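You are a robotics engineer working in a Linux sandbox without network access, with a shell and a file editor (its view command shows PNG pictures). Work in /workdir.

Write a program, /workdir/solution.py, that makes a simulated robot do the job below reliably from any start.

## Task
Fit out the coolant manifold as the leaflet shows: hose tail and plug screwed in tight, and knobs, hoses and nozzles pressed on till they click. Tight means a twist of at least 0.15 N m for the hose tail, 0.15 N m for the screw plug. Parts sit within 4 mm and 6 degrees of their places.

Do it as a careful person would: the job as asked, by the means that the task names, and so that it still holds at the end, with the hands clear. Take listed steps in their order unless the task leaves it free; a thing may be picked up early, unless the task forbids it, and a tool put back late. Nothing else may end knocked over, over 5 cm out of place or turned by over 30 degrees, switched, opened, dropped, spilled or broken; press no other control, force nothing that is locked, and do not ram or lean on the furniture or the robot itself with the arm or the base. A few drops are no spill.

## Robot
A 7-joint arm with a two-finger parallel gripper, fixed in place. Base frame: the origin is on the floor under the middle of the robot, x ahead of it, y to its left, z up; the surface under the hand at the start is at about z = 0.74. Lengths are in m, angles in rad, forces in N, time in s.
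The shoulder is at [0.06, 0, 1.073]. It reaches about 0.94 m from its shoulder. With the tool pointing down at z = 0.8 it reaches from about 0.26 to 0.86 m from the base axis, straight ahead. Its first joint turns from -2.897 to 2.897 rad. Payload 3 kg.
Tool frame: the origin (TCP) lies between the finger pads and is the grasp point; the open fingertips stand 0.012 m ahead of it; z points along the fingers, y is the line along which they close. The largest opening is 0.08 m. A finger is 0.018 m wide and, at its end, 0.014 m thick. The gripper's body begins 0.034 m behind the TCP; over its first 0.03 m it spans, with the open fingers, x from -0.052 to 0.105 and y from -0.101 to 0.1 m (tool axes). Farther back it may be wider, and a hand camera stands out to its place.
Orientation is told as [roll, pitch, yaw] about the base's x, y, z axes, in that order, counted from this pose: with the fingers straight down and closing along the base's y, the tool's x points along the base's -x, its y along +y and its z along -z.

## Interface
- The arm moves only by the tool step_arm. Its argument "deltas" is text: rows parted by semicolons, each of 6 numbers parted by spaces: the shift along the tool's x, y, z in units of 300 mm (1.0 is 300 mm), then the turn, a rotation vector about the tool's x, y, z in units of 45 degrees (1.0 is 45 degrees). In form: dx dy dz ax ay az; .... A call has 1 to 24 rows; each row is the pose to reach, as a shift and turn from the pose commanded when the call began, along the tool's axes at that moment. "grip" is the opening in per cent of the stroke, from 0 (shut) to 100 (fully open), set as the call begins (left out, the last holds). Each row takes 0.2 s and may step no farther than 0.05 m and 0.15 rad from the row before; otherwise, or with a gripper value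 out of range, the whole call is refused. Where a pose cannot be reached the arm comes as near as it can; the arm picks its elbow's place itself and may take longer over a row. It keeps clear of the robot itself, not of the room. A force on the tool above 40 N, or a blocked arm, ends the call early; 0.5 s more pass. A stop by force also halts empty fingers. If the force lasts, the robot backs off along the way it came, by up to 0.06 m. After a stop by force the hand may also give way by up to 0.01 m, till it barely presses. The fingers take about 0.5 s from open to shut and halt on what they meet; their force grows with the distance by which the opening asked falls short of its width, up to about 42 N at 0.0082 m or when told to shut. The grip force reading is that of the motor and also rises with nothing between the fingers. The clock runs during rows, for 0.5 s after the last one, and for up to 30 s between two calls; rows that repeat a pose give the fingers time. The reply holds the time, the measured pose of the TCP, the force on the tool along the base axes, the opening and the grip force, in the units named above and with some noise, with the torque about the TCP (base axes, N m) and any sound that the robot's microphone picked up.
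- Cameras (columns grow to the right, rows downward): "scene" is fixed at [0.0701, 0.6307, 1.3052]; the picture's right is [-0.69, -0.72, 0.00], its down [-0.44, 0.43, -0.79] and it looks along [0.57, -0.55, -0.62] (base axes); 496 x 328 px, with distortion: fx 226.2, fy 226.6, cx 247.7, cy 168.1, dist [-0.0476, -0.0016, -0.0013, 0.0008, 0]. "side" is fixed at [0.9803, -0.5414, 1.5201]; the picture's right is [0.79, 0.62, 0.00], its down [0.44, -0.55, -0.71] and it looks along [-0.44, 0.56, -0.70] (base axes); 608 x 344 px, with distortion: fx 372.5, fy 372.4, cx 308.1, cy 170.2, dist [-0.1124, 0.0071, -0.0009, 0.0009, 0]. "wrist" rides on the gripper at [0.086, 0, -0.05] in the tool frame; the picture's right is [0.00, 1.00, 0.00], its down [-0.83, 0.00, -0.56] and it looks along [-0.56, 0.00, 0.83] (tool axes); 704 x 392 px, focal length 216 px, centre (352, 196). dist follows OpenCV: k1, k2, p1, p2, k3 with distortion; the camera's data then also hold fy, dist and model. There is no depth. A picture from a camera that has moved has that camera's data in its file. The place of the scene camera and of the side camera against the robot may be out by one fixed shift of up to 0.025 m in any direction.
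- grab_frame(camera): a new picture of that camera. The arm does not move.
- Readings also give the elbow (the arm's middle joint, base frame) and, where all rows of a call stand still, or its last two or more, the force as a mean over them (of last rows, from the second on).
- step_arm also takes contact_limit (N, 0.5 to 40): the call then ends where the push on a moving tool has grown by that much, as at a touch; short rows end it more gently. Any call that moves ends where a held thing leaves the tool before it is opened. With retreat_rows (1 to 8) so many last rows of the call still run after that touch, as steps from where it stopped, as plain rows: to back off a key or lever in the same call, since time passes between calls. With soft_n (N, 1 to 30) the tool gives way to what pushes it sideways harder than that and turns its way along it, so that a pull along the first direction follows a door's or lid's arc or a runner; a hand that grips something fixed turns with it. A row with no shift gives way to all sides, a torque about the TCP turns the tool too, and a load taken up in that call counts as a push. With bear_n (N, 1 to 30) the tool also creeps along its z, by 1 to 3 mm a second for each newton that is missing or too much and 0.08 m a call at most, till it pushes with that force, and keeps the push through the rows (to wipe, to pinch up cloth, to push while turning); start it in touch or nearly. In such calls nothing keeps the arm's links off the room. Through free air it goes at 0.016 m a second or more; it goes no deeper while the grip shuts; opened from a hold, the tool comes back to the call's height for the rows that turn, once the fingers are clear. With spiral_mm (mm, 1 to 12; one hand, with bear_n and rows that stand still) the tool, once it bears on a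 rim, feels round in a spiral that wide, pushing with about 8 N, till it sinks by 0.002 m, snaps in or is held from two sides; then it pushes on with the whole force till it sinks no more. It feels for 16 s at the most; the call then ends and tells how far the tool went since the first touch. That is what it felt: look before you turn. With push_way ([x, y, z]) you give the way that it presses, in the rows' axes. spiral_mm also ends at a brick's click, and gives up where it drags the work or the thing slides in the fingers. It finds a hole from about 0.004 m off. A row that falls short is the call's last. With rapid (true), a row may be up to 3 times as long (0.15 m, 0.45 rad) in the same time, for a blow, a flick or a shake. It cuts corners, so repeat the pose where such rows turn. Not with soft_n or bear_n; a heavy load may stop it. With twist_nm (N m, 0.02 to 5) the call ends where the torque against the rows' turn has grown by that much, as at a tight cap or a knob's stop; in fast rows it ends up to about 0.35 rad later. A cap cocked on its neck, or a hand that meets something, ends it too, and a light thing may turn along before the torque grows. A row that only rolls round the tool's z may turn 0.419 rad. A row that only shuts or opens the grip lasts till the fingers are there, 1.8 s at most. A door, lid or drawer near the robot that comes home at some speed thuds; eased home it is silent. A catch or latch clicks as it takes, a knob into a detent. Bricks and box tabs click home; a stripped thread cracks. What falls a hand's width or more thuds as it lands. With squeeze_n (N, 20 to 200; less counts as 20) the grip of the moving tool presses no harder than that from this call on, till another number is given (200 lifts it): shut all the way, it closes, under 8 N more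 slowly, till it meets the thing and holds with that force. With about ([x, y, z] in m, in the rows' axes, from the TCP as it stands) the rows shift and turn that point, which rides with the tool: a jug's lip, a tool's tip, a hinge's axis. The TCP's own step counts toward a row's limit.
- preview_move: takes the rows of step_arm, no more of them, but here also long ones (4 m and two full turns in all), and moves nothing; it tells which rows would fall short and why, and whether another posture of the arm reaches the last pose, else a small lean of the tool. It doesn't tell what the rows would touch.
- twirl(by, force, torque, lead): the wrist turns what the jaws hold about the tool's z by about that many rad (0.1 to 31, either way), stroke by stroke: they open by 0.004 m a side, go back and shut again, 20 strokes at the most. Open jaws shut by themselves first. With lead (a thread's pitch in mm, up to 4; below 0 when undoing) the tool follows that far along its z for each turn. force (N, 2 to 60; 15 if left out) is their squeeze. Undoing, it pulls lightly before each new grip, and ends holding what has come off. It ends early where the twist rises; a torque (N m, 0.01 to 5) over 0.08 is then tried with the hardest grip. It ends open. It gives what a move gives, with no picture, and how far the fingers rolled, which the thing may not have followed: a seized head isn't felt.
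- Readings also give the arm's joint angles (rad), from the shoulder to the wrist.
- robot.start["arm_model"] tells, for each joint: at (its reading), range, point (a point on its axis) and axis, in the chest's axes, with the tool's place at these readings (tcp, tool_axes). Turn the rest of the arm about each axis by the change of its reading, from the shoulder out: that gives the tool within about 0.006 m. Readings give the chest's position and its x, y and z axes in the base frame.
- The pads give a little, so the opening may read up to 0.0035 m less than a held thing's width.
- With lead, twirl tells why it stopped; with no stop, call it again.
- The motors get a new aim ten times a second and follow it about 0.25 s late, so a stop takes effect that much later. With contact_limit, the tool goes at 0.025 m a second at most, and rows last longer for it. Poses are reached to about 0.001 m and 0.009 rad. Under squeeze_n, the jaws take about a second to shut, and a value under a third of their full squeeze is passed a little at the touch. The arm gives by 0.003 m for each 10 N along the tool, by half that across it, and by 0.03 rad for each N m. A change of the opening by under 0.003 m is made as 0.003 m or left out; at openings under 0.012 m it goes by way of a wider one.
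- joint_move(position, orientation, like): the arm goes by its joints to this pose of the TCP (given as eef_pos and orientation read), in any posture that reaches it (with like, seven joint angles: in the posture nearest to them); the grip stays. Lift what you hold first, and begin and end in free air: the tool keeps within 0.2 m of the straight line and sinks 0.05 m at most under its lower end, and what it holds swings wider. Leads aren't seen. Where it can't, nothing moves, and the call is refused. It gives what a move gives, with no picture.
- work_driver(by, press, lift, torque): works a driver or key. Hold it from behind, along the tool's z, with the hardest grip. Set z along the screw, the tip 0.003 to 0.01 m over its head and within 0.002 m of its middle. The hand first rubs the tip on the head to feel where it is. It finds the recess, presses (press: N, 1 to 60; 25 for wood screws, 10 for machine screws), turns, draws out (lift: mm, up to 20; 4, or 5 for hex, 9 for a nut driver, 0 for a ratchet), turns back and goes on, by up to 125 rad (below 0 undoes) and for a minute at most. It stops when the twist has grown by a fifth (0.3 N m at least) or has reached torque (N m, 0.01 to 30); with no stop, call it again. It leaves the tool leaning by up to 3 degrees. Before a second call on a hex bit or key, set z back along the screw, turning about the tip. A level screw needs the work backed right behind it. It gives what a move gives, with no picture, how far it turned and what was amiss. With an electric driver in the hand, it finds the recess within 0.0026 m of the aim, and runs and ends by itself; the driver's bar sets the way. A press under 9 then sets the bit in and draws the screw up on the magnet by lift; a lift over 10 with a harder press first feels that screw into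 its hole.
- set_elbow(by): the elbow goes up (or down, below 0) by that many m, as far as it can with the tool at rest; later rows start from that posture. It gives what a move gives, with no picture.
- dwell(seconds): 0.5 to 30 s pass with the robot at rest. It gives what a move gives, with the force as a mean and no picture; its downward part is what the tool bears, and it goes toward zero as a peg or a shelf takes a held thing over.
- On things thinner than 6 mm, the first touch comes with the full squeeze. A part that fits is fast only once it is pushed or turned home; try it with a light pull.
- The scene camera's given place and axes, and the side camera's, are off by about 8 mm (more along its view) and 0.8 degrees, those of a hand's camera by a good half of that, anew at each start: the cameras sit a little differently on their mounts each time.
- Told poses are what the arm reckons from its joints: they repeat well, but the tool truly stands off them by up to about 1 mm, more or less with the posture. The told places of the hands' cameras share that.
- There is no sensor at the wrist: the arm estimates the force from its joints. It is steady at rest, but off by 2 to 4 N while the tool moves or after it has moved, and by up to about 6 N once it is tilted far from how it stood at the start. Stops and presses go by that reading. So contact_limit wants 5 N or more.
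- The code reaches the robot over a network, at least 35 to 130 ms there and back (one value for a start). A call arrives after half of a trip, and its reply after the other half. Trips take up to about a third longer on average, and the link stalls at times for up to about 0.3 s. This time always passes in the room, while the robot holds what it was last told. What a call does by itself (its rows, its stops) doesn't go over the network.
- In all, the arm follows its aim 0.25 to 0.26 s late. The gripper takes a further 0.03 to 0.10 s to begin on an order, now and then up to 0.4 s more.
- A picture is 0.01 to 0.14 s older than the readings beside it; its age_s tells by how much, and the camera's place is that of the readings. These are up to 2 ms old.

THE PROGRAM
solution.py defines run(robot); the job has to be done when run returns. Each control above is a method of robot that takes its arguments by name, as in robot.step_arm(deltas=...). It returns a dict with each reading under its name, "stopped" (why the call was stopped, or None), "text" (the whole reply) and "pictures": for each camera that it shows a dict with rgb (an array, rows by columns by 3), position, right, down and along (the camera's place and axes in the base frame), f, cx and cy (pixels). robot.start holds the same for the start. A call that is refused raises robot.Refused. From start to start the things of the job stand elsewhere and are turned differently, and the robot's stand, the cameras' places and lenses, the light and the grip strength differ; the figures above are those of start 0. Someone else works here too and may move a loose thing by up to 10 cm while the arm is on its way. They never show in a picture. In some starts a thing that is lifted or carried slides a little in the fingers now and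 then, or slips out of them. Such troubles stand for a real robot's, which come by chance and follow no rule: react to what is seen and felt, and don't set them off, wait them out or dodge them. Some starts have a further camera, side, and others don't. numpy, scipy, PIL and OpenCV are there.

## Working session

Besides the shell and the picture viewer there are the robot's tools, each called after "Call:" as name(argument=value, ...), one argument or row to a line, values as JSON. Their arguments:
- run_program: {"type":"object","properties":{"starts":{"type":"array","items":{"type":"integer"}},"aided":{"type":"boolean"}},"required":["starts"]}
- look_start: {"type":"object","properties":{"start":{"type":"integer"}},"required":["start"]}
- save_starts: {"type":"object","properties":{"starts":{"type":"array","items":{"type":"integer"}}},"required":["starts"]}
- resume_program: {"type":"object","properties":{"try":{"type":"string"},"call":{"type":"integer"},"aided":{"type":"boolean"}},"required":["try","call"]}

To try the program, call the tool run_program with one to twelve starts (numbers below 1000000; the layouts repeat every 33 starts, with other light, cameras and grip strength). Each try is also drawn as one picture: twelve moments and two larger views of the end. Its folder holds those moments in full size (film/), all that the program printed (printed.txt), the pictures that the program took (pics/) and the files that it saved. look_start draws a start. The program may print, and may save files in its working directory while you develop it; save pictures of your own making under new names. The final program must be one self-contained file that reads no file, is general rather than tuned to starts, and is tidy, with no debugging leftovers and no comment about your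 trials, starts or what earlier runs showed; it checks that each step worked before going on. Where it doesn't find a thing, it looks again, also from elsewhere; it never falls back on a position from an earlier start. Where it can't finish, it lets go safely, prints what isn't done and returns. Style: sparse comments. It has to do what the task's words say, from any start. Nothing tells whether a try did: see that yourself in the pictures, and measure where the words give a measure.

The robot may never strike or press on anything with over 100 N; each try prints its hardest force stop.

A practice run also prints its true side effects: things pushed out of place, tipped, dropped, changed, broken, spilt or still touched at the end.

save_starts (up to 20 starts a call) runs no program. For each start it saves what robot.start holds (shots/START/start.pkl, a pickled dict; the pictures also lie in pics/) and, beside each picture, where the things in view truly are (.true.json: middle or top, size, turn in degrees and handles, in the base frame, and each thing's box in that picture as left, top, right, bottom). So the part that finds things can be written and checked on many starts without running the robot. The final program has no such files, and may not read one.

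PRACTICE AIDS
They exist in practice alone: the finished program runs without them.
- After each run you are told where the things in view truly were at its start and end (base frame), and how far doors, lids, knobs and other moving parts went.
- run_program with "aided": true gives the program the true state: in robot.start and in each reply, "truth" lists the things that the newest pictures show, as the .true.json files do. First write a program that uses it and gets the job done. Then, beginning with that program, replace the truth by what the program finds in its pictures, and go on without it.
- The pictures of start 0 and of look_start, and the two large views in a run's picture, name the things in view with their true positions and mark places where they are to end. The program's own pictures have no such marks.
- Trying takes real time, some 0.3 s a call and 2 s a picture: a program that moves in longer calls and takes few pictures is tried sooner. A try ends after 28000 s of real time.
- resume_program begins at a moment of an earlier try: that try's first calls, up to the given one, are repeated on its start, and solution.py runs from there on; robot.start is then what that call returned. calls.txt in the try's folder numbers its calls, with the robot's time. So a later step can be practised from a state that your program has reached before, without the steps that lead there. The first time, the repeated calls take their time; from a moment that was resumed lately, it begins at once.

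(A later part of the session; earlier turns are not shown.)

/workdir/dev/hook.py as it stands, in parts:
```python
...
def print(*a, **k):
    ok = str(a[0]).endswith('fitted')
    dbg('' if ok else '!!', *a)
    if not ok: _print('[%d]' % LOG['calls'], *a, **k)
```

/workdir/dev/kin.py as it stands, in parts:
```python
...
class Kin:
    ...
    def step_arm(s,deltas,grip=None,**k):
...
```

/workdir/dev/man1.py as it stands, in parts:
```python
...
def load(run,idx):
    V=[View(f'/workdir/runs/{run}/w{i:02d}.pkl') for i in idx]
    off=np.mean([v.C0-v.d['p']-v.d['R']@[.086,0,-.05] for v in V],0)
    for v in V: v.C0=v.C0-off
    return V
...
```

Call:
run_program(
  starts=[28,29,30,31,32],
)

```text
start 28: the program ran to its end; ended at 1495 s after 753 calls; force stops 0; side effects: none; picture: runs/026_start28/film.png
truly, at the start (base frame, m): hose tail middle [0.667, 0.528, 0.751], turned 63.0 degrees; screw plug middle [0.619, 0.493, 0.749], turned 11.0 degrees; tap knob middle [0.68, 0.386, 0.773], turned -59.0 degrees; tap knob middle [0.63, 0.34, 0.773], turned -39.0 degrees; tap knob middle [0.71, 0.291, 0.773], turned -24.0 degrees; short hose middle [0.333, 0.736, 0.8], turned -45.0 degrees; medium hose middle [0.241, 0.828, 0.82], turned -45.0 degrees; long hose middle [0.287, 0.782, 0.84], turned -45.0 degrees; round nozzle middle [0.292, 0.716, 0.787], turned -47.0 degrees; flat nozzle middle [0.234, 0.729, 0.789], turned -45.0 degrees; bent nozzle middle [0.193, 0.77, 0.786], turned -45.0 degrees
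truly, at the end (base frame, m): hose tail middle [0.386, 0.615, 0.789], turned -151.0 degrees; screw plug middle [0.545, 0.457, 0.775], turned 131.0 degrees; tap knob middle [0.451, 0.521, 0.789], turned 1.0 degrees; tap knob middle [0.412, 0.56, 0.789], turned -9.0 degrees; tap knob middle [0.489, 0.482, 0.789], turned -10.0 degrees; short hose middle [0.441, 0.589, 0.816], turned -136.0 degrees; medium hose middle [0.48, 0.55, 0.836], turned -90.0 degrees; long hose middle [0.518, 0.511, 0.856], turned -32.0 degrees; round nozzle middle [0.441, 0.589, 0.863], turned 29.0 degrees; flat nozzle middle [0.48, 0.55, 0.905], turned -45.0 degrees; bent nozzle middle [0.524, 0.506, 0.942], turned -44.0 degrees
hose tail fitted
plug fitted
knob fitted
knob fitted
knob fitted
short hose fitted
long hose fitted
medium hose fitted
round nozzle fitted
flat nozzle fitted
bent nozzle fitted
The manifold is fitted out.

start 29: the program ran to its end; ended at 1790 s after 869 calls; force stops 1, the hardest at 40 N; side effects: none; picture: runs/026_start29/film.png
truly, at the start (base frame, m): hose tail middle [0.703, 0.153, 0.751], turned 65.0 degrees; screw plug middle [0.586, 0.267, 0.749], turned 174.0 degrees; tap knob middle [0.714, 0.352, 0.773], turned -34.0 degrees; tap knob middle [0.677, 0.284, 0.773], turned -31.0 degrees; tap knob middle [0.779, 0.281, 0.773], turned -70.0 degrees; short hose middle [0.368, 0.7, 0.8], turned -45.0 degrees; medium hose middle [0.276, 0.792, 0.82], turned -45.0 degrees; long hose middle [0.322, 0.746, 0.84], turned -45.0 degrees; round nozzle middle [0.315, 0.647, 0.787], turned -45.0 degrees; flat nozzle middle [0.269, 0.693, 0.789], turned -45.0 degrees; bent nozzle middle [0.228, 0.734, 0.786], turned -45.0 degrees
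truly, at the end (base frame, m): hose tail middle [0.422, 0.58, 0.789], turned 43.0 degrees; screw plug middle [0.58, 0.421, 0.775], turned -72.0 degrees; tap knob middle [0.525, 0.447, 0.789], turned 27.0 degrees; tap knob middle [0.447, 0.525, 0.789], turned 11.0 degrees; tap knob middle [0.486, 0.486, 0.789], turned 35.0 degrees; short hose middle [0.476, 0.554, 0.816], turned -135.0 degrees; medium hose middle [0.515, 0.515, 0.836], turned -102.0 degrees; long hose middle [0.554, 0.476, 0.856], turned 0.0 degrees; round nozzle middle [0.476, 0.554, 0.863], turned 90.0 degrees; flat nozzle middle [0.515, 0.514, 0.905], turned -45.0 degrees; bent nozzle middle [0.559, 0.471, 0.942], turned -45.0 degrees
the arm was stopped: stopped in row 19: the held thing left the tool; the commanded pose is now the measured one
the hose tail has slid in the fingers
hose tail fitted
something has been moved
plug fitted
knob fitted
knob fitted
knob fitted
short hose fitted
medium hose fitted
long hose fitted
round nozzle fitted
the flat nozzle stayed behind
flat nozzle fitted
bent nozzle fitted
The manifold is fitted out.

start 30: the program ran to its end; ended at 1515 s after 759 calls; force stops 0; side effects: none; picture: runs/026_start30/film.png
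truly, at the start (base frame, m): hose tail middle [0.688, -0.463, 0.755], turned -95.0 degrees; screw plug middle [0.686, -0.206, 0.749], turned 72.0 degrees; tap knob middle [0.638, -0.3, 0.773], turned -99.0 degrees; tap knob middle [0.697, -0.387, 0.773], turned -101.0 degrees; tap knob middle [0.646, -0.395, 0.773], turned -90.0 degrees; short hose middle [0.705, 0.185, 0.8], turned -90.0 degrees; medium hose middle [0.705, 0.315, 0.82], turned -90.0 degrees; long hose middle [0.705, 0.25, 0.84], turned -90.0 degrees; round nozzle middle [0.662, 0.186, 0.787], turned -91.0 degrees; flat nozzle middle [0.631, 0.25, 0.789], turned -90.0 degrees; bent nozzle middle [0.631, 0.308, 0.786], turned -90.0 degrees
truly, at the end (base frame, m): hose tail middle [0.658, 0.062, 0.789], turned 180.0 degrees; screw plug middle [0.658, -0.162, 0.775], turned 41.0 degrees; tap knob middle [0.637, 0.005, 0.789], turned -25.0 degrees; tap knob middle [0.637, -0.105, 0.789], turned 4.0 degrees; tap knob middle [0.637, -0.05, 0.789], turned -104.0 degrees; short hose middle [0.678, 0.005, 0.816], turned -147.0 degrees; medium hose middle [0.678, -0.05, 0.836], turned -148.0 degrees; long hose middle [0.678, -0.105, 0.856], turned -90.0 degrees; round nozzle middle [0.678, 0.005, 0.863], turned 14.0 degrees; flat nozzle middle [0.678, -0.051, 0.906], turned -91.0 degrees; bent nozzle middle [0.678, -0.112, 0.942], turned -90.0 degrees
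hose tail fitted
plug fitted
knob fitted
knob fitted
knob fitted
short hose fitted
medium hose fitted
long hose fitted
round nozzle fitted
flat nozzle fitted
bent nozzle fitted
The manifold is fitted out.

start 31: the program ran to its end; ended at 1468 s after 717 calls; force stops 0; side effects: none; picture: runs/026_start31/film.png
truly, at the start (base frame, m): hose tail middle [0.675, 0.491, 0.751], turned -119.0 degrees; screw plug middle [0.614, 0.253, 0.749], turned -151.0 degrees; tap knob middle [0.78, 0.22, 0.773], turned -44.0 degrees; tap knob middle [0.85, 0.185, 0.773], turned -27.0 degrees; tap knob middle [0.829, 0.128, 0.773], turned -52.0 degrees; short hose middle [0.474, 0.594, 0.8], turned -45.0 degrees; medium hose middle [0.382, 0.686, 0.82], turned -45.0 degrees; long hose middle [0.428, 0.64, 0.84], turned -45.0 degrees; round nozzle middle [0.421, 0.541, 0.787], turned -45.0 degrees; flat nozzle middle [0.375, 0.587, 0.789], turned -45.0 degrees; bent nozzle middle [0.334, 0.628, 0.786], turned -45.0 degrees
truly, at the end (base frame, m): hose tail middle [0.528, 0.474, 0.789], turned -152.0 degrees; screw plug middle [0.686, 0.315, 0.775], turned -87.0 degrees; tap knob middle [0.553, 0.419, 0.789], turned -74.0 degrees; tap knob middle [0.631, 0.341, 0.789], turned -27.0 degrees; tap knob middle [0.592, 0.38, 0.789], turned 9.0 degrees; short hose middle [0.582, 0.448, 0.816], turned -135.0 degrees; medium hose middle [0.621, 0.409, 0.836], turned -103.0 degrees; long hose middle [0.66, 0.37, 0.856], turned 0.0 degrees; round nozzle middle [0.582, 0.448, 0.863], turned 90.0 degrees; flat nozzle middle [0.621, 0.409, 0.906], turned -45.0 degrees; bent nozzle middle [0.665, 0.365, 0.942], turned -45.0 degrees
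hose tail fitted
plug fitted
knob fitted
knob fitted
knob fitted
short hose fitted
medium hose fitted
long hose fitted
round nozzle fitted
flat nozzle fitted
bent nozzle fitted
The manifold is fitted out.

start 32: the program ran to its end; ended at 1862 s after 924 calls; force stops 0; side effects: none; picture: runs/026_start32/film.png
truly, at the start (base frame, m): hose tail middle [0.884, 0.151, 0.751], turned -35.0 degrees; screw plug middle [0.755, 0.358, 0.749], turned 86.0 degrees; tap knob middle [0.74, 0.255, 0.773], turned -62.0 degrees; tap knob middle [0.771, 0.214, 0.773], turned -46.0 degrees; tap knob middle [0.806, 0.178, 0.773], turned -50.0 degrees; short hose middle [0.439, 0.63, 0.8], turned -45.0 degrees; medium hose middle [0.347, 0.722, 0.82], turned -45.0 degrees; long hose middle [0.393, 0.676, 0.84], turned -45.0 degrees; round nozzle middle [0.4, 0.607, 0.787], turned -41.0 degrees; flat nozzle middle [0.34, 0.623, 0.789], turned -45.0 degrees; bent nozzle middle [0.299, 0.664, 0.786], turned -45.0 degrees
truly, at the end (base frame, m): hose tail middle [0.492, 0.509, 0.789], turned -75.0 degrees; screw plug middle [0.651, 0.351, 0.775], turned -46.0 degrees; tap knob middle [0.518, 0.454, 0.789], turned -2.0 degrees; tap knob middle [0.557, 0.415, 0.789], turned 14.0 degrees; tap knob middle [0.595, 0.376, 0.789], turned 152.0 degrees; short hose middle [0.547, 0.483, 0.816], turned -135.0 degrees; medium hose middle [0.586, 0.444, 0.836], turned -102.0 degrees; long hose middle [0.624, 0.405, 0.856], turned 0.0 degrees; round nozzle middle [0.547, 0.483, 0.863], turned 34.0 degrees; flat nozzle middle [0.586, 0.444, 0.905], turned -45.0 degrees; bent nozzle middle [0.629, 0.4, 0.942], turned -47.0 degrees
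the arm was stopped: stopped in row 3: the held thing left the tool; the commanded pose is now the measured one
the arm was stopped: stopped in row 3: the held thing left the tool; the commanded pose is now the measured one
the hose tail has slid in the fingers
hose tail fitted
plug fitted
knob fitted
knob fitted
knob fitted
short hose fitted
medium hose fitted
long hose fitted
round nozzle fitted
flat nozzle fitted
bent nozzle fitted
The manifold is fitted out.
```

```bash
cd /workdir; cmp solution.py /tmp/final_a.py && echo same; python3 - <<'EOF'
for r in ('021_start74','025_start25','026_start29'):
    L=[l.split() for l in open(f'/workdir/runs/{r}/calls.txt')]; t=[float(l[1]) for l in L]; d=[0]+[b-a for a,b in zip(t,t[1:])]
    print(r,[(L[i][0],L[i][1],round(d[i],1)) for i in range(4,len(L)-1) if L[i][3]=='step_arm' and d[i]<1.25 and all(1.2<x<1.8 for x in d[i-3:i])])
    print('  twirls',[l[0] for l in L if l[3]=='twirl'])
L=[l.split() for l in open('/workdir/runs/024_start20/calls.txt')]; print([l[:2] for l in L if l[3]=='twirl'])
EOF
OMP_NUM_THREADS=1 python3 dev/leaf.py '025*' && cp pics/leaf.png pics/leaf25.png; OMP_NUM_THREADS=1 python3 dev/leaf.py '026*'; python3 - <<'EOF'
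import cv2,numpy as np
t=[]
for f,n in (('leaf25',4),('leaf',5)):
    im=cv2.imread(f'/workdir/pics/{f}.png')
    for k in range(n):
        c=im[449*(k//2):449*(k//2)+445,634*(k%2):634*(k%2)+630]; b=c[295:440].copy(); b[:18,:80]=c[:18,:80]; t.append(b)
t.append(0*t[0]); cv2.imwrite('/workdir/pics/leaf_all.png',np.vstack([np.hstack(t[i:i+2]) for i in range(0,10,2)]))
EOF
```

```text
same
021_start74 [('888', '1674.3', 1.0)]
  twirls ['163', '165', '167', '169', '209', '211', '213', '215']
025_start25 [('750', '1538.6', 0.8)]
  twirls ['248', '250', '252', '254', '342', '344', '346', '348']
026_start29 [('773', '1625.5', 1.1)]
  twirls ['215', '217', '219', '221', '302', '304', '306', '308']
[['125', '264.2'], ['127', '314.1'], ['129', '343.1'], ['131', '356.7'], ['175', '458.5'], ['177', '507.6'], ['179', '543.2'], ['181', '556.0']]
```

View /workdir/pics/leaf_all.png

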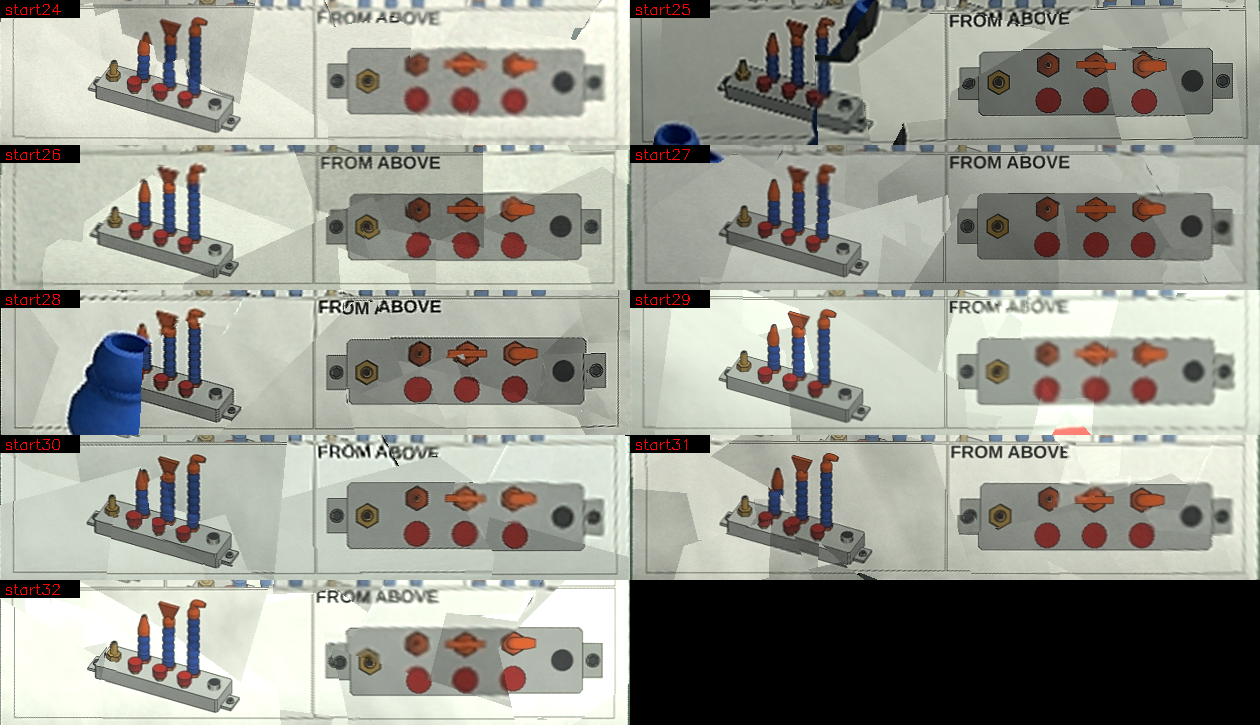

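```bash
cd /workdir; cp solution.py dev/final_a.py; cat > solution.py <<'EOF'
import numpy as np
def run(robot):
    s = robot.start
    print({k: s.get(k) for k in ('time_s', 'eef_pos', 'ft_force', 'finger_gap', 'heard', 'stopped')})
    if 'strokes' not in s:
        return
    still = '; '.join(['0 0 0 0 0 0'] * 6)
    r = robot.step_arm(deltas=still, grip=0)
    T0, y0 = r['ft_torque'][2], r['orientation'][2]
    out = []
    for k in range(30):
        r = robot.step_arm(deltas='; '.join(['0 0 0 0 0 -0.006'] * 4))
        out.append('%.3f:%.2f' % (r['orientation'][2] - y0, r['ft_torque'][2] - T0))
    print('gap', r['finger_gap'], 'zero', T0, 'undoing, rad:Nm', ' '.join(out))
EOF
```

```text
(no output)
```

Call:
resume_program(
  try="024_start20",
  call=131,
)

```text
start 20: the program ran to its end; ended at 400 s after 31 calls; force stops 0; side effects: coolant tail is still touched; picture: runs/027_start20/film.png
truly, at the start (base frame, m): hose tail middle [0.746, -0.166, 0.751], turned 13.0 degrees; screw plug middle [0.79, -0.16, 0.749], turned 22.0 degrees; tap knob middle [0.693, -0.371, 0.773], turned -65.0 degrees; tap knob middle [0.626, -0.415, 0.773], turned -86.0 degrees; tap knob middle [0.631, -0.465, 0.773], turned -90.0 degrees; short hose middle [0.705, 0.135, 0.8], turned -90.0 degrees; medium hose middle [0.705, 0.265, 0.82], turned -90.0 degrees; long hose middle [0.705, 0.2, 0.84], turned -90.0 degrees; round nozzle middle [0.653, 0.144, 0.787], turned -97.0 degrees; flat nozzle middle [0.631, 0.2, 0.789], turned -90.0 degrees; bent nozzle middle [0.631, 0.258, 0.786], turned -90.0 degrees
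truly, at the end (base frame, m): hose tail middle [0.658, 0.012, 0.789], turned 63.0 degrees; screw plug middle [0.79, -0.16, 0.749], turned 22.0 degrees; tap knob middle [0.693, -0.371, 0.773], turned -65.0 degrees; tap knob middle [0.626, -0.415, 0.773], turned -86.0 degrees; tap knob middle [0.631, -0.465, 0.773], turned -90.0 degrees; short hose middle [0.705, 0.135, 0.8], turned -90.0 degrees; medium hose middle [0.705, 0.265, 0.82], turned -90.0 degrees; long hose middle [0.705, 0.2, 0.84], turned -90.0 degrees; round nozzle middle [0.653, 0.144, 0.787], turned -97.0 degrees; flat nozzle middle [0.631, 0.2, 0.789], turned -90.0 degrees; bent nozzle middle [0.631, 0.258, 0.786], turned -90.0 degrees; leaflet middle [0.949, -0.046, 0.873], turned -90.0 degrees
{'time_s': 356.7, 'eef_pos': [0.6583, 0.0114, 0.7883], 'ft_force': [-0.8, 2.3, 0.2], 'finger_gap': 0.0387, 'heard': None, 'stopped': 'the twist at the wrist rose to the torque asked for'}
gap 0.0243 zero 0.05 undoing, rad:Nm 0.004:-0.05 0.007:-0.17 0.007:-0.15 0.011:-0.21 0.012:-0.26 0.021:-0.41 0.023:-0.35 0.033:-0.36 0.033:-0.34 0.042:-0.39 0.044:-0.36 0.044:-0.33 0.052:-0.39 0.054:-0.38 0.063:-0.38 0.065:-0.35 0.073:-0.35 0.075:-0.38 0.084:-0.37 0.084:-0.39 0.095:-0.38 0.095:-0.33 0.105:-0.32 0.105:-0.28 0.114:-0.25 0.114:-0.23 0.116:-0.30 0.124:-0.28 0.124:-0.29 0.135:-0.22
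```

Call:
resume_program(
  try="024_start20",
  call=181,
)

```text
start 20: the program ran to its end; ended at 599 s after 31 calls; force stops 0; side effects: coolant plug is still touched; picture: runs/028_start20/film.png
truly, at the start (base frame, m): hose tail middle [0.746, -0.166, 0.751], turned 13.0 degrees; screw plug middle [0.79, -0.16, 0.749], turned 22.0 degrees; tap knob middle [0.693, -0.371, 0.773], turned -65.0 degrees; tap knob middle [0.626, -0.415, 0.773], turned -86.0 degrees; tap knob middle [0.631, -0.465, 0.773], turned -90.0 degrees; short hose middle [0.705, 0.135, 0.8], turned -90.0 degrees; medium hose middle [0.705, 0.265, 0.82], turned -90.0 degrees; long hose middle [0.705, 0.2, 0.84], turned -90.0 degrees; round nozzle middle [0.653, 0.144, 0.787], turned -97.0 degrees; flat nozzle middle [0.631, 0.2, 0.789], turned -90.0 degrees; bent nozzle middle [0.631, 0.258, 0.786], turned -90.0 degrees
truly, at the end (base frame, m): hose tail middle [0.658, 0.012, 0.789], turned 56.0 degrees; screw plug middle [0.658, -0.212, 0.775], turned 78.0 degrees; tap knob middle [0.693, -0.371, 0.773], turned -65.0 degrees; tap knob middle [0.626, -0.415, 0.773], turned -86.0 degrees; tap knob middle [0.631, -0.465, 0.773], turned -90.0 degrees; short hose middle [0.705, 0.135, 0.8], turned -90.0 degrees; medium hose middle [0.705, 0.265, 0.82], turned -90.0 degrees; long hose middle [0.705, 0.2, 0.84], turned -90.0 degrees; round nozzle middle [0.653, 0.144, 0.787], turned -97.0 degrees; flat nozzle middle [0.631, 0.2, 0.789], turned -90.0 degrees; bent nozzle middle [0.631, 0.258, 0.786], turned -90.0 degrees; leaflet middle [0.949, -0.046, 0.873], turned -90.0 degrees
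{'time_s': 556.0, 'eef_pos': [0.6573, -0.2121, 0.7881], 'ft_force': [-0.9, 1.7, 0.7], 'finger_gap': 0.0387, 'heard': None, 'stopped': 'the twist at the wrist rose to the torque asked for'}
gap 0.0246 zero 0.0 undoing, rad:Nm 0.003:-0.16 0.005:-0.12 0.009:-0.16 0.011:-0.16 0.016:-0.19 0.019:-0.20 0.031:-0.24 0.031:-0.20 0.035:-0.28 0.037:-0.25 0.047:-0.27 0.047:-0.28 0.058:-0.32 0.058:-0.31 0.068:-0.34 0.068:-0.30 0.068:-0.27 0.078:-0.32 0.080:-0.32 0.091:-0.19 0.091:-0.26 0.100:-0.14 0.102:-0.25 0.102:-0.24 0.111:-0.27 0.111:-0.21 0.122:-0.20 0.122:-0.20 0.131:-0.30 0.131:-0.31
```

Call:
resume_program(
  try="025_start25",
  call=750,
)

```text
start 25: the program ran to its end; ended at 1539 s after 0 calls; force stops 1, the hardest at 40 N; side effects: none; picture: runs/029_start25/film.png
truly, at the start (base frame, m): hose tail middle [0.712, 0.144, 0.751], turned 155.0 degrees; screw plug middle [0.815, 0.357, 0.749], turned 95.0 degrees; tap knob middle [0.751, 0.292, 0.773], turned -25.0 degrees; tap knob middle [0.729, 0.234, 0.773], turned -45.0 degrees; tap knob middle [0.79, 0.203, 0.773], turned -43.0 degrees; short hose middle [0.403, 0.665, 0.8], turned -45.0 degrees; medium hose middle [0.311, 0.757, 0.82], turned -45.0 degrees; long hose middle [0.357, 0.711, 0.84], turned -45.0 degrees; round nozzle middle [0.35, 0.612, 0.787], turned -45.0 degrees; flat nozzle middle [0.304, 0.658, 0.789], turned -45.0 degrees; bent nozzle middle [0.263, 0.699, 0.786], turned -45.0 degrees
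truly, at the end (base frame, m): hose tail middle [0.457, 0.544, 0.789], turned -76.0 degrees; screw plug middle [0.615, 0.386, 0.775], turned 111.0 degrees; tap knob middle [0.521, 0.45, 0.789], turned 65.0 degrees; tap knob middle [0.482, 0.489, 0.789], turned -5.0 degrees; tap knob middle [0.56, 0.412, 0.789], turned 3.0 degrees; short hose middle [0.511, 0.518, 0.816], turned -135.0 degrees; medium hose middle [0.55, 0.479, 0.836], turned -102.0 degrees; long hose middle [0.589, 0.441, 0.856], turned -32.0 degrees; round nozzle middle [0.351, 0.613, 0.787], turned -45.0 degrees; flat nozzle middle [0.304, 0.658, 0.789], turned -45.0 degrees; bent nozzle middle [0.263, 0.699, 0.786], turned -45.0 degrees; leaflet middle [0.621, 0.712, 0.873], turned -58.0 degrees
{'time_s': 1538.6, 'eef_pos': [0.3526, 0.613, 0.7773], 'ft_force': [-1.0, 0.8, 1.5], 'finger_gap': 0.0226, 'heard': None, 'stopped': 'stopped in row 1: the force on the tool passed its limit at 40 N (the readings are from after the stop); the commanded pose is now the measured one'}
```

Call:
resume_program(
  try="026_start29",
  call=773,
)

```text
start 29: the program ran to its end; ended at 1626 s after 0 calls; force stops 1, the hardest at 40 N; side effects: coolant flat nozzle is still touched; picture: runs/030_start29/film.png
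truly, at the start (base frame, m): hose tail middle [0.703, 0.153, 0.751], turned 65.0 degrees; screw plug middle [0.586, 0.267, 0.749], turned 174.0 degrees; tap knob middle [0.714, 0.352, 0.773], turned -34.0 degrees; tap knob middle [0.677, 0.284, 0.773], turned -31.0 degrees; tap knob middle [0.779, 0.281, 0.773], turned -70.0 degrees; short hose middle [0.368, 0.7, 0.8], turned -45.0 degrees; medium hose middle [0.276, 0.792, 0.82], turned -45.0 degrees; long hose middle [0.322, 0.746, 0.84], turned -45.0 degrees; round nozzle middle [0.315, 0.647, 0.787], turned -45.0 degrees; flat nozzle middle [0.269, 0.693, 0.789], turned -45.0 degrees; bent nozzle middle [0.228, 0.734, 0.786], turned -45.0 degrees
truly, at the end (base frame, m): hose tail middle [0.422, 0.58, 0.789], turned 43.0 degrees; screw plug middle [0.58, 0.421, 0.775], turned -72.0 degrees; tap knob middle [0.525, 0.447, 0.789], turned 27.0 degrees; tap knob middle [0.447, 0.525, 0.789], turned 11.0 degrees; tap knob middle [0.486, 0.486, 0.789], turned 35.0 degrees; short hose middle [0.476, 0.554, 0.816], turned -135.0 degrees; medium hose middle [0.515, 0.515, 0.836], turned -102.0 degrees; long hose middle [0.554, 0.476, 0.856], turned 0.0 degrees; round nozzle middle [0.476, 0.554, 0.863], turned 90.0 degrees; flat nozzle middle [0.27, 0.694, 0.789], turned -46.0 degrees; bent nozzle middle [0.228, 0.734, 0.786], turned -45.0 degrees
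{'time_s': 1625.5, 'eef_pos': [0.2697, 0.6943, 0.8017], 'ft_force': [-1.9, -0.4, -1.8], 'finger_gap': 0.008, 'heard': None, 'stopped': 'stopped in row 2: the force on the tool passed its limit at 40 N (the readings are from after the stop); the commanded pose is now the measured one'}
```

```bash
cd /workdir; cp dev/final_a.py solution.py; cmp solution.py /tmp/final_a.py && echo restored
```

```text
restored
```

```bash
cd /workdir; cmp solution.py dev/final_a.py && echo same; sed -n 712,760p runs/025_start25/calls.txt | awk '{printf "%s:%s:%s ", $1,$2,substr($4,1,4)}'; echo; echo;  sed -n 738,782p runs/026_start29/calls.txt | awk '{printf "%s:%s:%s ", $1,$2,substr($4,1,4)}'; echo; python3 - <<'EOF'
import glob,json,cv2,numpy as np
rows=[]
for r,call in (('025_start25',750),('026_start29',773)):
    L=[l.split() for l in open(f'/workdir/runs/{r}/calls.txt')]
    n=sum(l[3]=='grab_frame' for l in L[:call])
    fs=sorted(glob.glob(f'/workdir/runs/{r}/pics/*_wrist.png'),key=lambda f:int(f.split('/')[-1].split('_')[0]))[1:]
    row=[]
    for f in fs[n-2:n]:
        print(f,json.load(open(f[:-3]+'json'))['position']); row.append(cv2.resize(cv2.imread(f)[130:392,230:474],None,fx=1.4,fy=1.4,interpolation=cv2.INTER_CUBIC))
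    rows+=row
cv2.imwrite('/workdir/pics/stop.png',np.hstack(rows))
EOF
```

```text
same
712:1475.8:step 713:1477.1:step 714:1478.5:step 715:1479.9:step 716:1481.3:step 717:1482.7:step 718:1484.1:step 719:1485.5:step 720:1486.8:step 721:1488.2:step 722:1489.6:step 723:1491.0:step 724:1492.4:step 725:1494.2:step 726:1496.6:step 727:1498.4:step 728:1500.0:step 729:1500.1:grab 730:1503.7:step 731:1507.1:step 732:1507.2:grab 733:1511.1:step 734:1511.2:grab 735:1516.0:step 736:1516.1:grab 737:1518.2:step 738:1521.6:step 739:1521.7:grab 740:1523.1:step 741:1524.5:step 742:1525.9:step 743:1527.3:step 744:1530.9:step 745:1532.3:step 746:1533.7:step 747:1535.0:step 748:1536.4:step 749:1537.8:step 750:1538.6:step 751:1540.6:step 752:1540.7:grab 753:1542.4:step 754:1543.8:step 755:1545.2:step 756:1546.6:step 757:1548.1:step 758:1549.5:step 759:1550.8:step 760:1552.2:step 

738:1568.4:grab 739:1571.3:step 740:1572.8:step 741:1574.1:step 742:1575.6:step 743:1577.0:step 744:1578.8:step 745:1580.8:step 746:1580.9:grab 747:1582.4:step 748:1583.8:step 749:1585.2:step 750:1586.6:step 751:1588.0:step 752:1589.4:step 753:1590.8:step 754:1592.4:step 755:1594.2:step 756:1595.5:step 757:1596.9:step 758:1598.3:step 759:1600.5:step 760:1602.6:step 761:1602.7:grab 762:1607.6:step 763:1607.7:grab 764:1610.1:step 765:1614.3:step 766:1614.4:grab 767:1617.5:step 768:1618.9:step 769:1620.2:step 770:1621.6:step 771:1623.0:step 772:1624.4:step 773:1625.5:step 774:1627.5:step 775:1627.6:grab 776:1629.6:step 777:1633.8:step 778:1633.9:grab 779:1635.6:step 780:1637.2:step 781:1638.6:step 782:1639.9:step 
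/workdir/runs/025_start25/pics/794_wrist.png [0.289, 0.5524, 0.9329]
/workdir/runs/025_start25/pics/797_wrist.png [0.2755, 0.6576, 0.8891]
/workdir/runs/026_start29/pics/821_wrist.png [0.2084, 0.6336, 0.9401]
/workdir/runs/026_start29/pics/824_wrist.png [0.2167, 0.7484, 0.9125]
```

View /workdir/pics/stop.png

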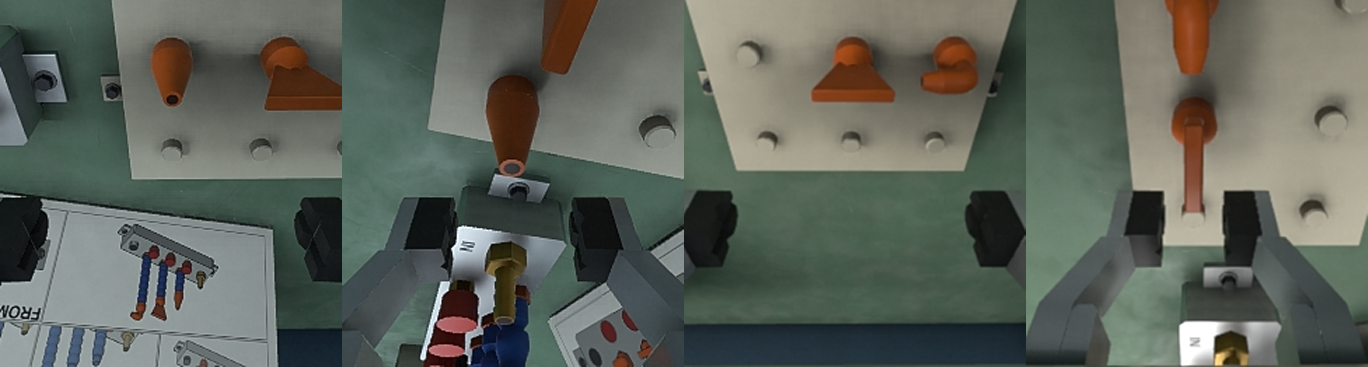

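```bash
cd /workdir; cat > solution.py <<'EOF'
def run(robot):
    keys = ('eef_pos', 'ft_force', 'finger_gap', 'grip_force', 'stopped')
    def show(tag, r): print(tag, [str(r.get(k))[:70] for k in keys])
    show('start', robot.start)
    still = '; '.join(['0 0 0 0 0 0'] * 5)
    show('wait', robot.step_arm(deltas=still))
    show('shut', robot.step_arm(deltas=still, grip=0))
    show('shut', robot.step_arm(deltas=still, grip=0))
    show('lift', robot.step_arm(deltas='0 0 -0.033 0 0 0; 0 0 -0.066 0 0 0; 0 0 -0.1 0 0 0; 0 0 -0.1 0 0 0'))
EOF
```

```text
(no output)
```

Call:
resume_program(
  try="026_start29",
  call=773,
)

```text
start 29: the program ran to its end; ended at 1632 s after 4 calls; force stops 1, the hardest at 40 N; side effects: coolant flat nozzle is still touched; picture: runs/031_start29/film.png
truly, at the start (base frame, m): hose tail middle [0.703, 0.153, 0.751], turned 65.0 degrees; screw plug middle [0.586, 0.267, 0.749], turned 174.0 degrees; tap knob middle [0.714, 0.352, 0.773], turned -34.0 degrees; tap knob middle [0.677, 0.284, 0.773], turned -31.0 degrees; tap knob middle [0.779, 0.281, 0.773], turned -70.0 degrees; short hose middle [0.368, 0.7, 0.8], turned -45.0 degrees; medium hose middle [0.276, 0.792, 0.82], turned -45.0 degrees; long hose middle [0.322, 0.746, 0.84], turned -45.0 degrees; round nozzle middle [0.315, 0.647, 0.787], turned -45.0 degrees; flat nozzle middle [0.269, 0.693, 0.789], turned -45.0 degrees; bent nozzle middle [0.228, 0.734, 0.786], turned -45.0 degrees
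truly, at the end (base frame, m): hose tail middle [0.422, 0.58, 0.789], turned 43.0 degrees; screw plug middle [0.58, 0.421, 0.775], turned -72.0 degrees; tap knob middle [0.525, 0.447, 0.789], turned 27.0 degrees; tap knob middle [0.447, 0.525, 0.789], turned 11.0 degrees; tap knob middle [0.486, 0.486, 0.789], turned 35.0 degrees; short hose middle [0.476, 0.554, 0.816], turned -135.0 degrees; medium hose middle [0.515, 0.515, 0.836], turned -102.0 degrees; long hose middle [0.554, 0.476, 0.856], turned 0.0 degrees; round nozzle middle [0.476, 0.554, 0.863], turned 90.0 degrees; flat nozzle middle [0.274, 0.689, 0.819], turned -46.0 degrees; bent nozzle middle [0.228, 0.734, 0.786], turned -45.0 degrees
start ['[0.2697, 0.6943, 0.8017]', '[-1.9, -0.4, -1.8]', '0.008', '50.1', 'stopped in row 2: the force on the tool passed its limit at 40 N (the ']
wait ['[0.2697, 0.6944, 0.8018]', '[-2.1, -0.2, -1.7]', '0.008', '50.3', 'None']
shut ['[0.2697, 0.6944, 0.8018]', '[-2.0, -0.1, -1.6]', '0.008', '50.2', 'None']
shut ['[0.2697, 0.6944, 0.8018]', '[-2.1, -0.4, -1.8]', '0.008', '50.1', 'None']
lift ['[0.2737, 0.6892, 0.8317]', '[0.2, -0.3, -2.0]', '0.008', '49.6', 'None']
```

Call:
resume_program(
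  try="025_start25",
  call=749,
)

```text
start 25: the program ran to its end; ended at 1544 s after 4 calls; force stops 0; side effects: coolant round nozzle is still touched; picture: runs/032_start25/film.png
truly, at the start (base frame, m): hose tail middle [0.712, 0.144, 0.751], turned 155.0 degrees; screw plug middle [0.815, 0.357, 0.749], turned 95.0 degrees; tap knob middle [0.751, 0.292, 0.773], turned -25.0 degrees; tap knob middle [0.729, 0.234, 0.773], turned -45.0 degrees; tap knob middle [0.79, 0.203, 0.773], turned -43.0 degrees; short hose middle [0.403, 0.665, 0.8], turned -45.0 degrees; medium hose middle [0.311, 0.757, 0.82], turned -45.0 degrees; long hose middle [0.357, 0.711, 0.84], turned -45.0 degrees; round nozzle middle [0.35, 0.612, 0.787], turned -45.0 degrees; flat nozzle middle [0.304, 0.658, 0.789], turned -45.0 degrees; bent nozzle middle [0.263, 0.699, 0.786], turned -45.0 degrees
truly, at the end (base frame, m): hose tail middle [0.457, 0.544, 0.789], turned -76.0 degrees; screw plug middle [0.615, 0.386, 0.775], turned 111.0 degrees; tap knob middle [0.521, 0.45, 0.789], turned 65.0 degrees; tap knob middle [0.482, 0.489, 0.789], turned -5.0 degrees; tap knob middle [0.56, 0.412, 0.789], turned 3.0 degrees; short hose middle [0.511, 0.518, 0.816], turned -135.0 degrees; medium hose middle [0.55, 0.479, 0.836], turned -102.0 degrees; long hose middle [0.589, 0.441, 0.856], turned -32.0 degrees; round nozzle middle [0.349, 0.612, 0.813], turned -45.0 degrees; flat nozzle middle [0.304, 0.658, 0.789], turned -45.0 degrees; bent nozzle middle [0.263, 0.699, 0.786], turned -45.0 degrees; leaflet middle [0.621, 0.712, 0.873], turned -58.0 degrees
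start ['[0.3518, 0.6128, 0.7772]', '[-2.0, 0.3, 7.7]', '0.0361', '0.0', 'None']
wait ['[0.3518, 0.6128, 0.7772]', '[-2.0, 0.3, 7.6]', '0.0361', '0.1', 'None']
shut ['[0.3519, 0.6131, 0.7772]', '[-1.6, 0.8, 7.4]', '0.0226', '45.1', 'None']
shut ['[0.3519, 0.6131, 0.7772]', '[-1.6, 0.8, 7.4]', '0.0226', '44.9', 'None']
lift ['[0.3506, 0.6122, 0.8036]', '[0.1, 0.3, 0.1]', '0.0226', '45.2', 'None']
```

```bash
cd /workdir; cp dev/final_a.py solution.py
```

```text
(no output)
```

```bash
cd /workdir; cmp solution.py /tmp/final_a.py && echo "final in place"; python3 -c "print([(n,n%33) for n in (40213,77125,150871,268430,391552,512909)])"
```

```text
final in place
[(40213, 19), (77125, 4), (150871, 28), (268430, 8), (391552, 7), (512909, 23)]
```

Call:
run_program(
  starts=[40213,77125,150871,268430,391552,512909],
)

```text
start 40213: the program ran to its end; ended at 1532 s after 781 calls; force stops 1, the hardest at 40 N; side effects: none; picture: runs/033_start40213/film.png
truly, at the start (base frame, m): hose tail middle [0.61, -0.215, 0.751], turned 19.0 degrees; screw plug middle [0.762, -0.374, 0.749], turned 69.0 degrees; tap knob middle [0.705, -0.316, 0.773], turned -102.0 degrees; tap knob middle [0.691, -0.38, 0.773], turned -90.0 degrees; tap knob middle [0.643, -0.402, 0.773], turned -86.0 degrees; short hose middle [0.705, 0.185, 0.8], turned -90.0 degrees; medium hose middle [0.705, 0.315, 0.82], turned -90.0 degrees; long hose middle [0.705, 0.25, 0.84], turned -90.0 degrees; round nozzle middle [0.649, 0.197, 0.787], turned -91.0 degrees; flat nozzle middle [0.631, 0.25, 0.789], turned -90.0 degrees; bent nozzle middle [0.631, 0.308, 0.786], turned -90.0 degrees
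truly, at the end (base frame, m): hose tail middle [0.658, 0.062, 0.789], turned -91.0 degrees; screw plug middle [0.658, -0.162, 0.775], turned 175.0 degrees; tap knob middle [0.637, 0.005, 0.789], turned -41.0 degrees; tap knob middle [0.637, -0.05, 0.789], turned -30.0 degrees; tap knob middle [0.637, -0.105, 0.789], turned 34.0 degrees; short hose middle [0.678, 0.005, 0.816], turned 180.0 degrees; medium hose middle [0.678, -0.05, 0.836], turned -148.0 degrees; long hose middle [0.678, -0.105, 0.856], turned -90.0 degrees; round nozzle middle [0.679, 0.004, 0.863], turned -45.0 degrees; flat nozzle middle [0.678, -0.05, 0.905], turned -89.0 degrees; bent nozzle middle [0.678, -0.112, 0.942], turned -91.0 degrees
the hose tail has slid in the fingers
hose tail fitted
the plug has slid in the fingers
plug fitted
knob fitted
knob fitted
knob fitted
short hose fitted
medium hose fitted
long hose fitted
round nozzle fitted
flat nozzle fitted
bent nozzle fitted
The manifold is fitted out.

start 77125: the program ran to its end; ended at 1842 s after 930 calls; force stops 0; side effects: none; picture: runs/033_start77125/film.png
truly, at the start (base frame, m): hose tail middle [0.448, 0.459, 0.751], turned -3.0 degrees; screw plug middle [0.636, 0.534, 0.749], turned -14.0 degrees; tap knob middle [0.708, 0.349, 0.773], turned -44.0 degrees; tap knob middle [0.729, 0.304, 0.773], turned -45.0 degrees; tap knob middle [0.775, 0.337, 0.773], turned -44.0 degrees; short hose middle [0.403, 0.736, 0.8], turned -45.0 degrees; medium hose middle [0.311, 0.828, 0.82], turned -45.0 degrees; long hose middle [0.357, 0.782, 0.84], turned -45.0 degrees; round nozzle middle [0.359, 0.708, 0.787], turned -51.0 degrees; flat nozzle middle [0.304, 0.729, 0.789], turned -45.0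 degrees; bent nozzle middle [0.263, 0.77, 0.786], turned -45.0 degrees
truly, at the end (base frame, m): hose tail middle [0.457, 0.615, 0.789], turned 103.0 degrees; screw plug middle [0.615, 0.457, 0.775], turned 81.0 degrees; tap knob middle [0.521, 0.521, 0.789], turned 19.0 degrees; tap knob middle [0.482, 0.56, 0.789], turned -60.0 degrees; tap knob middle [0.56, 0.482, 0.789], turned 17.0 degrees; short hose middle [0.511, 0.589, 0.816], turned 131.0 degrees; medium hose middle [0.55, 0.55, 0.836], turned -135.0 degrees; long hose middle [0.589, 0.511, 0.856], turned -45.0 degrees; round nozzle middle [0.511, 0.589, 0.863], turned 24.0 degrees; flat nozzle middle [0.55, 0.55, 0.905], turned -44.0 degrees; bent nozzle middle [0.594, 0.506, 0.942], turned -45.0 degrees
hose tail fitted
plug fitted
knob fitted
knob fitted
knob fitted
the arm was stopped: stopped in row 11: the held thing left the tool; the commanded pose is now the measured one
long hose fitted
medium hose fitted
the arm was stopped: stopped in row 7: the held thing left the tool; the commanded pose is now the measured one
the arm was stopped: stopped in row 6: the held thing left the tool; the commanded pose is now the measured one
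short hose fitted
round nozzle fitted
flat nozzle fitted
bent nozzle fitted
The manifold is fitted out.

start 150871: the program ran to its end; ended at 1596 s after 763 calls; force stops 0; side effects: none; picture: runs/033_start150871/film.png
truly, at the start (base frame, m): hose tail middle [0.667, 0.528, 0.751], turned 63.0 degrees; screw plug middle [0.619, 0.493, 0.749], turned 11.0 degrees; tap knob middle [0.68, 0.386, 0.773], turned -59.0 degrees; tap knob middle [0.63, 0.34, 0.773], turned -39.0 degrees; tap knob middle [0.71, 0.292, 0.773], turned -24.0 degrees; short hose middle [0.333, 0.736, 0.8], turned -45.0 degrees; medium hose middle [0.241, 0.828, 0.82], turned -45.0 degrees; long hose middle [0.287, 0.782, 0.84], turned -45.0 degrees; round nozzle middle [0.292, 0.716, 0.787], turned -47.0 degrees; flat nozzle middle [0.234, 0.729, 0.789], turned -45.0 degrees; bent nozzle middle [0.193, 0.77, 0.786], turned -45.0 degrees
truly, at the end (base frame, m): hose tail middle [0.386, 0.615, 0.789], turned 137.0 degrees; screw plug middle [0.544, 0.457, 0.775], turned 132.0 degrees; tap knob middle [0.489, 0.482, 0.789], turned 0.0 degrees; tap knob middle [0.412, 0.56, 0.789], turned -9.0 degrees; tap knob middle [0.45, 0.521, 0.789], turned 20.0 degrees; short hose middle [0.441, 0.589, 0.816], turned -135.0 degrees; medium hose middle [0.479, 0.55, 0.836], turned -90.0 degrees; long hose middle [0.518, 0.511, 0.856], turned -33.0 degrees; round nozzle middle [0.441, 0.589, 0.863], turned 28.0 degrees; flat nozzle middle [0.479, 0.55, 0.905], turned -45.0 degrees; bent nozzle middle [0.523, 0.506, 0.942], turned -45.0 degrees
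hose tail fitted
plug fitted
knob fitted
knob fitted
knob fitted
short hose fitted
long hose fitted
medium hose fitted
round nozzle fitted
flat nozzle fitted
bent nozzle fitted
The manifold is fitted out.

start 268430: the program ran to its end; ended at 1471 s after 752 calls; force stops 0; side effects: none; picture: runs/033_start268430/film.png
truly, at the start (base frame, m): hose tail middle [0.733, 0.365, 0.751], turned 143.0 degrees; screw plug middle [0.656, 0.273, 0.749], turned 155.0 degrees; tap knob middle [0.769, 0.262, 0.773], turned -58.0 degrees; tap knob middle [0.815, 0.233, 0.773], turned -31.0 degrees; tap knob middle [0.792, 0.181, 0.773], turned -52.0 degrees; short hose middle [0.439, 0.63, 0.8], turned -45.0 degrees; medium hose middle [0.347, 0.722, 0.82], turned -45.0 degrees; long hose middle [0.393, 0.676, 0.84], turned -45.0 degrees; round nozzle middle [0.393, 0.605, 0.787], turned -43.0 degrees; flat nozzle middle [0.34, 0.623, 0.789], turned -45.0 degrees; bent nozzle middle [0.299, 0.664, 0.786], turned -45.0 degrees
truly, at the end (base frame, m): hose tail middle [0.492, 0.509, 0.789], turned 105.0 degrees; screw plug middle [0.651, 0.351, 0.775], turned 173.0 degrees; tap knob middle [0.556, 0.415, 0.789], turned -73.0 degrees; tap knob middle [0.518, 0.454, 0.789], turned -77.0 degrees; tap knob middle [0.595, 0.376, 0.789], turned -98.0 degrees; short hose middle [0.547, 0.483, 0.816], turned -135.0 degrees; medium hose middle [0.585, 0.444, 0.836], turned -102.0 degrees; long hose middle [0.624, 0.405, 0.856], turned 0.0 degrees; round nozzle middle [0.547, 0.483, 0.863], turned 32.0 degrees; flat nozzle middle [0.586, 0.444, 0.905], turned -45.0 degrees; bent nozzle middle [0.629, 0.4, 0.942], turned -44.0 degrees
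hose tail fitted
plug fitted
knob fitted
knob fitted
knob fitted
short hose fitted
medium hose fitted
long hose fitted
round nozzle fitted
flat nozzle fitted
bent nozzle fitted
The manifold is fitted out.

start 391552: the program ran to its end; ended at 1796 s after 851 calls; force stops 1, the hardest at 40 N; side effects: none; picture: runs/033_start391552/film.png
truly, at the start (base frame, m): hose tail middle [0.855, 0.16, 0.751], turned 83.0 degrees; screw plug middle [0.716, 0.423, 0.749], turned 171.0 degrees; tap knob middle [0.698, 0.296, 0.773], turned -48.0 degrees; tap knob middle [0.747, 0.252, 0.773], turned -29.0 degrees; tap knob middle [0.786, 0.211, 0.773], turned -54.0 degrees; short hose middle [0.404, 0.665, 0.8], turned -45.0 degrees; medium hose middle [0.312, 0.757, 0.82], turned -45.0 degrees; long hose middle [0.358, 0.711, 0.84], turned -45.0 degrees; round nozzle middle [0.363, 0.634, 0.787], turned -63.0 degrees; flat nozzle middle [0.305, 0.658, 0.789], turned -45.0 degrees; bent nozzle middle [0.264, 0.699, 0.786], turned -45.0 degrees
truly, at the end (base frame, m): hose tail middle [0.457, 0.544, 0.789], turned -17.0 degrees; screw plug middle [0.615, 0.386, 0.775], turned -18.0 degrees; tap knob middle [0.521, 0.45, 0.789], turned 27.0 degrees; tap knob middle [0.482, 0.489, 0.789], turned 15.0 degrees; tap knob middle [0.56, 0.411, 0.789], turned -10.0 degrees; short hose middle [0.511, 0.518, 0.816], turned -135.0 degrees; medium hose middle [0.55, 0.479, 0.836], turned 60.0 degrees; long hose middle [0.589, 0.44, 0.856], turned 0.0 degrees; round nozzle middle [0.511, 0.518, 0.863], turned 12.0 degrees; flat nozzle middle [0.55, 0.479, 0.905], turned -45.0 degrees; bent nozzle middle [0.594, 0.435, 0.942], turned -45.0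 degrees
hose tail fitted
something has been moved
plug fitted
knob fitted
knob fitted
knob fitted
short hose fitted
the medium hose has shifted
long hose fitted
something has been moved
medium hose fitted
round nozzle fitted
flat nozzle fitted
bent nozzle fitted
The manifold is fitted out.

start 512909: the program ran to its end; ended at 1670 s after 848 calls; force stops 0; side effects: none; picture: runs/033_start512909/film.png
truly, at the start (base frame, m): hose tail middle [0.771, -0.031, 0.751], turned 122.0 degrees; screw plug middle [0.786, -0.409, 0.749], turned -99.0 degrees; tap knob middle [0.649, -0.288, 0.773], turned -87.0 degrees; tap knob middle [0.646, -0.362, 0.773], turned -123.0 degrees; tap knob middle [0.702, -0.373, 0.773], turned -67.0 degrees; short hose middle [0.705, 0.185, 0.8], turned -90.0 degrees; medium hose middle [0.705, 0.315, 0.82], turned -90.0 degrees; long hose middle [0.705, 0.25, 0.84], turned -90.0 degrees; round nozzle middle [0.647, 0.195, 0.787], turned -92.0 degrees; flat nozzle middle [0.631, 0.25, 0.789], turned -90.0 degrees; bent nozzle middle [0.631, 0.308, 0.786], turned -90.0 degrees
truly, at the end (base frame, m): hose tail middle [0.658, 0.062, 0.789], turned -72.0 degrees; screw plug middle [0.658, -0.162, 0.775], turned -163.0 degrees; tap knob middle [0.637, -0.05, 0.789], turned -12.0 degrees; tap knob middle [0.637, 0.005, 0.789], turned -63.0 degrees; tap knob middle [0.637, -0.105, 0.789], turned 23.0 degrees; short hose middle [0.678, 0.005, 0.816], turned 179.0 degrees; medium hose middle [0.678, -0.05, 0.836], turned -147.0 degrees; long hose middle [0.678, -0.105, 0.856], turned -90.0 degrees; round nozzle middle [0.679, 0.005, 0.863], turned -51.0 degrees; flat nozzle middle [0.678, -0.05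, 0.905], turned -90.0 degrees; bent nozzle middle [0.678, -0.112, 0.942], turned -90.0 degrees
something has been moved
hose tail fitted
plug fitted
knob fitted
knob fitted
knob fitted
short hose fitted
medium hose fitted
long hose fitted
round nozzle fitted
flat nozzle fitted
bent nozzle fitted
The manifold is fitted out.
```

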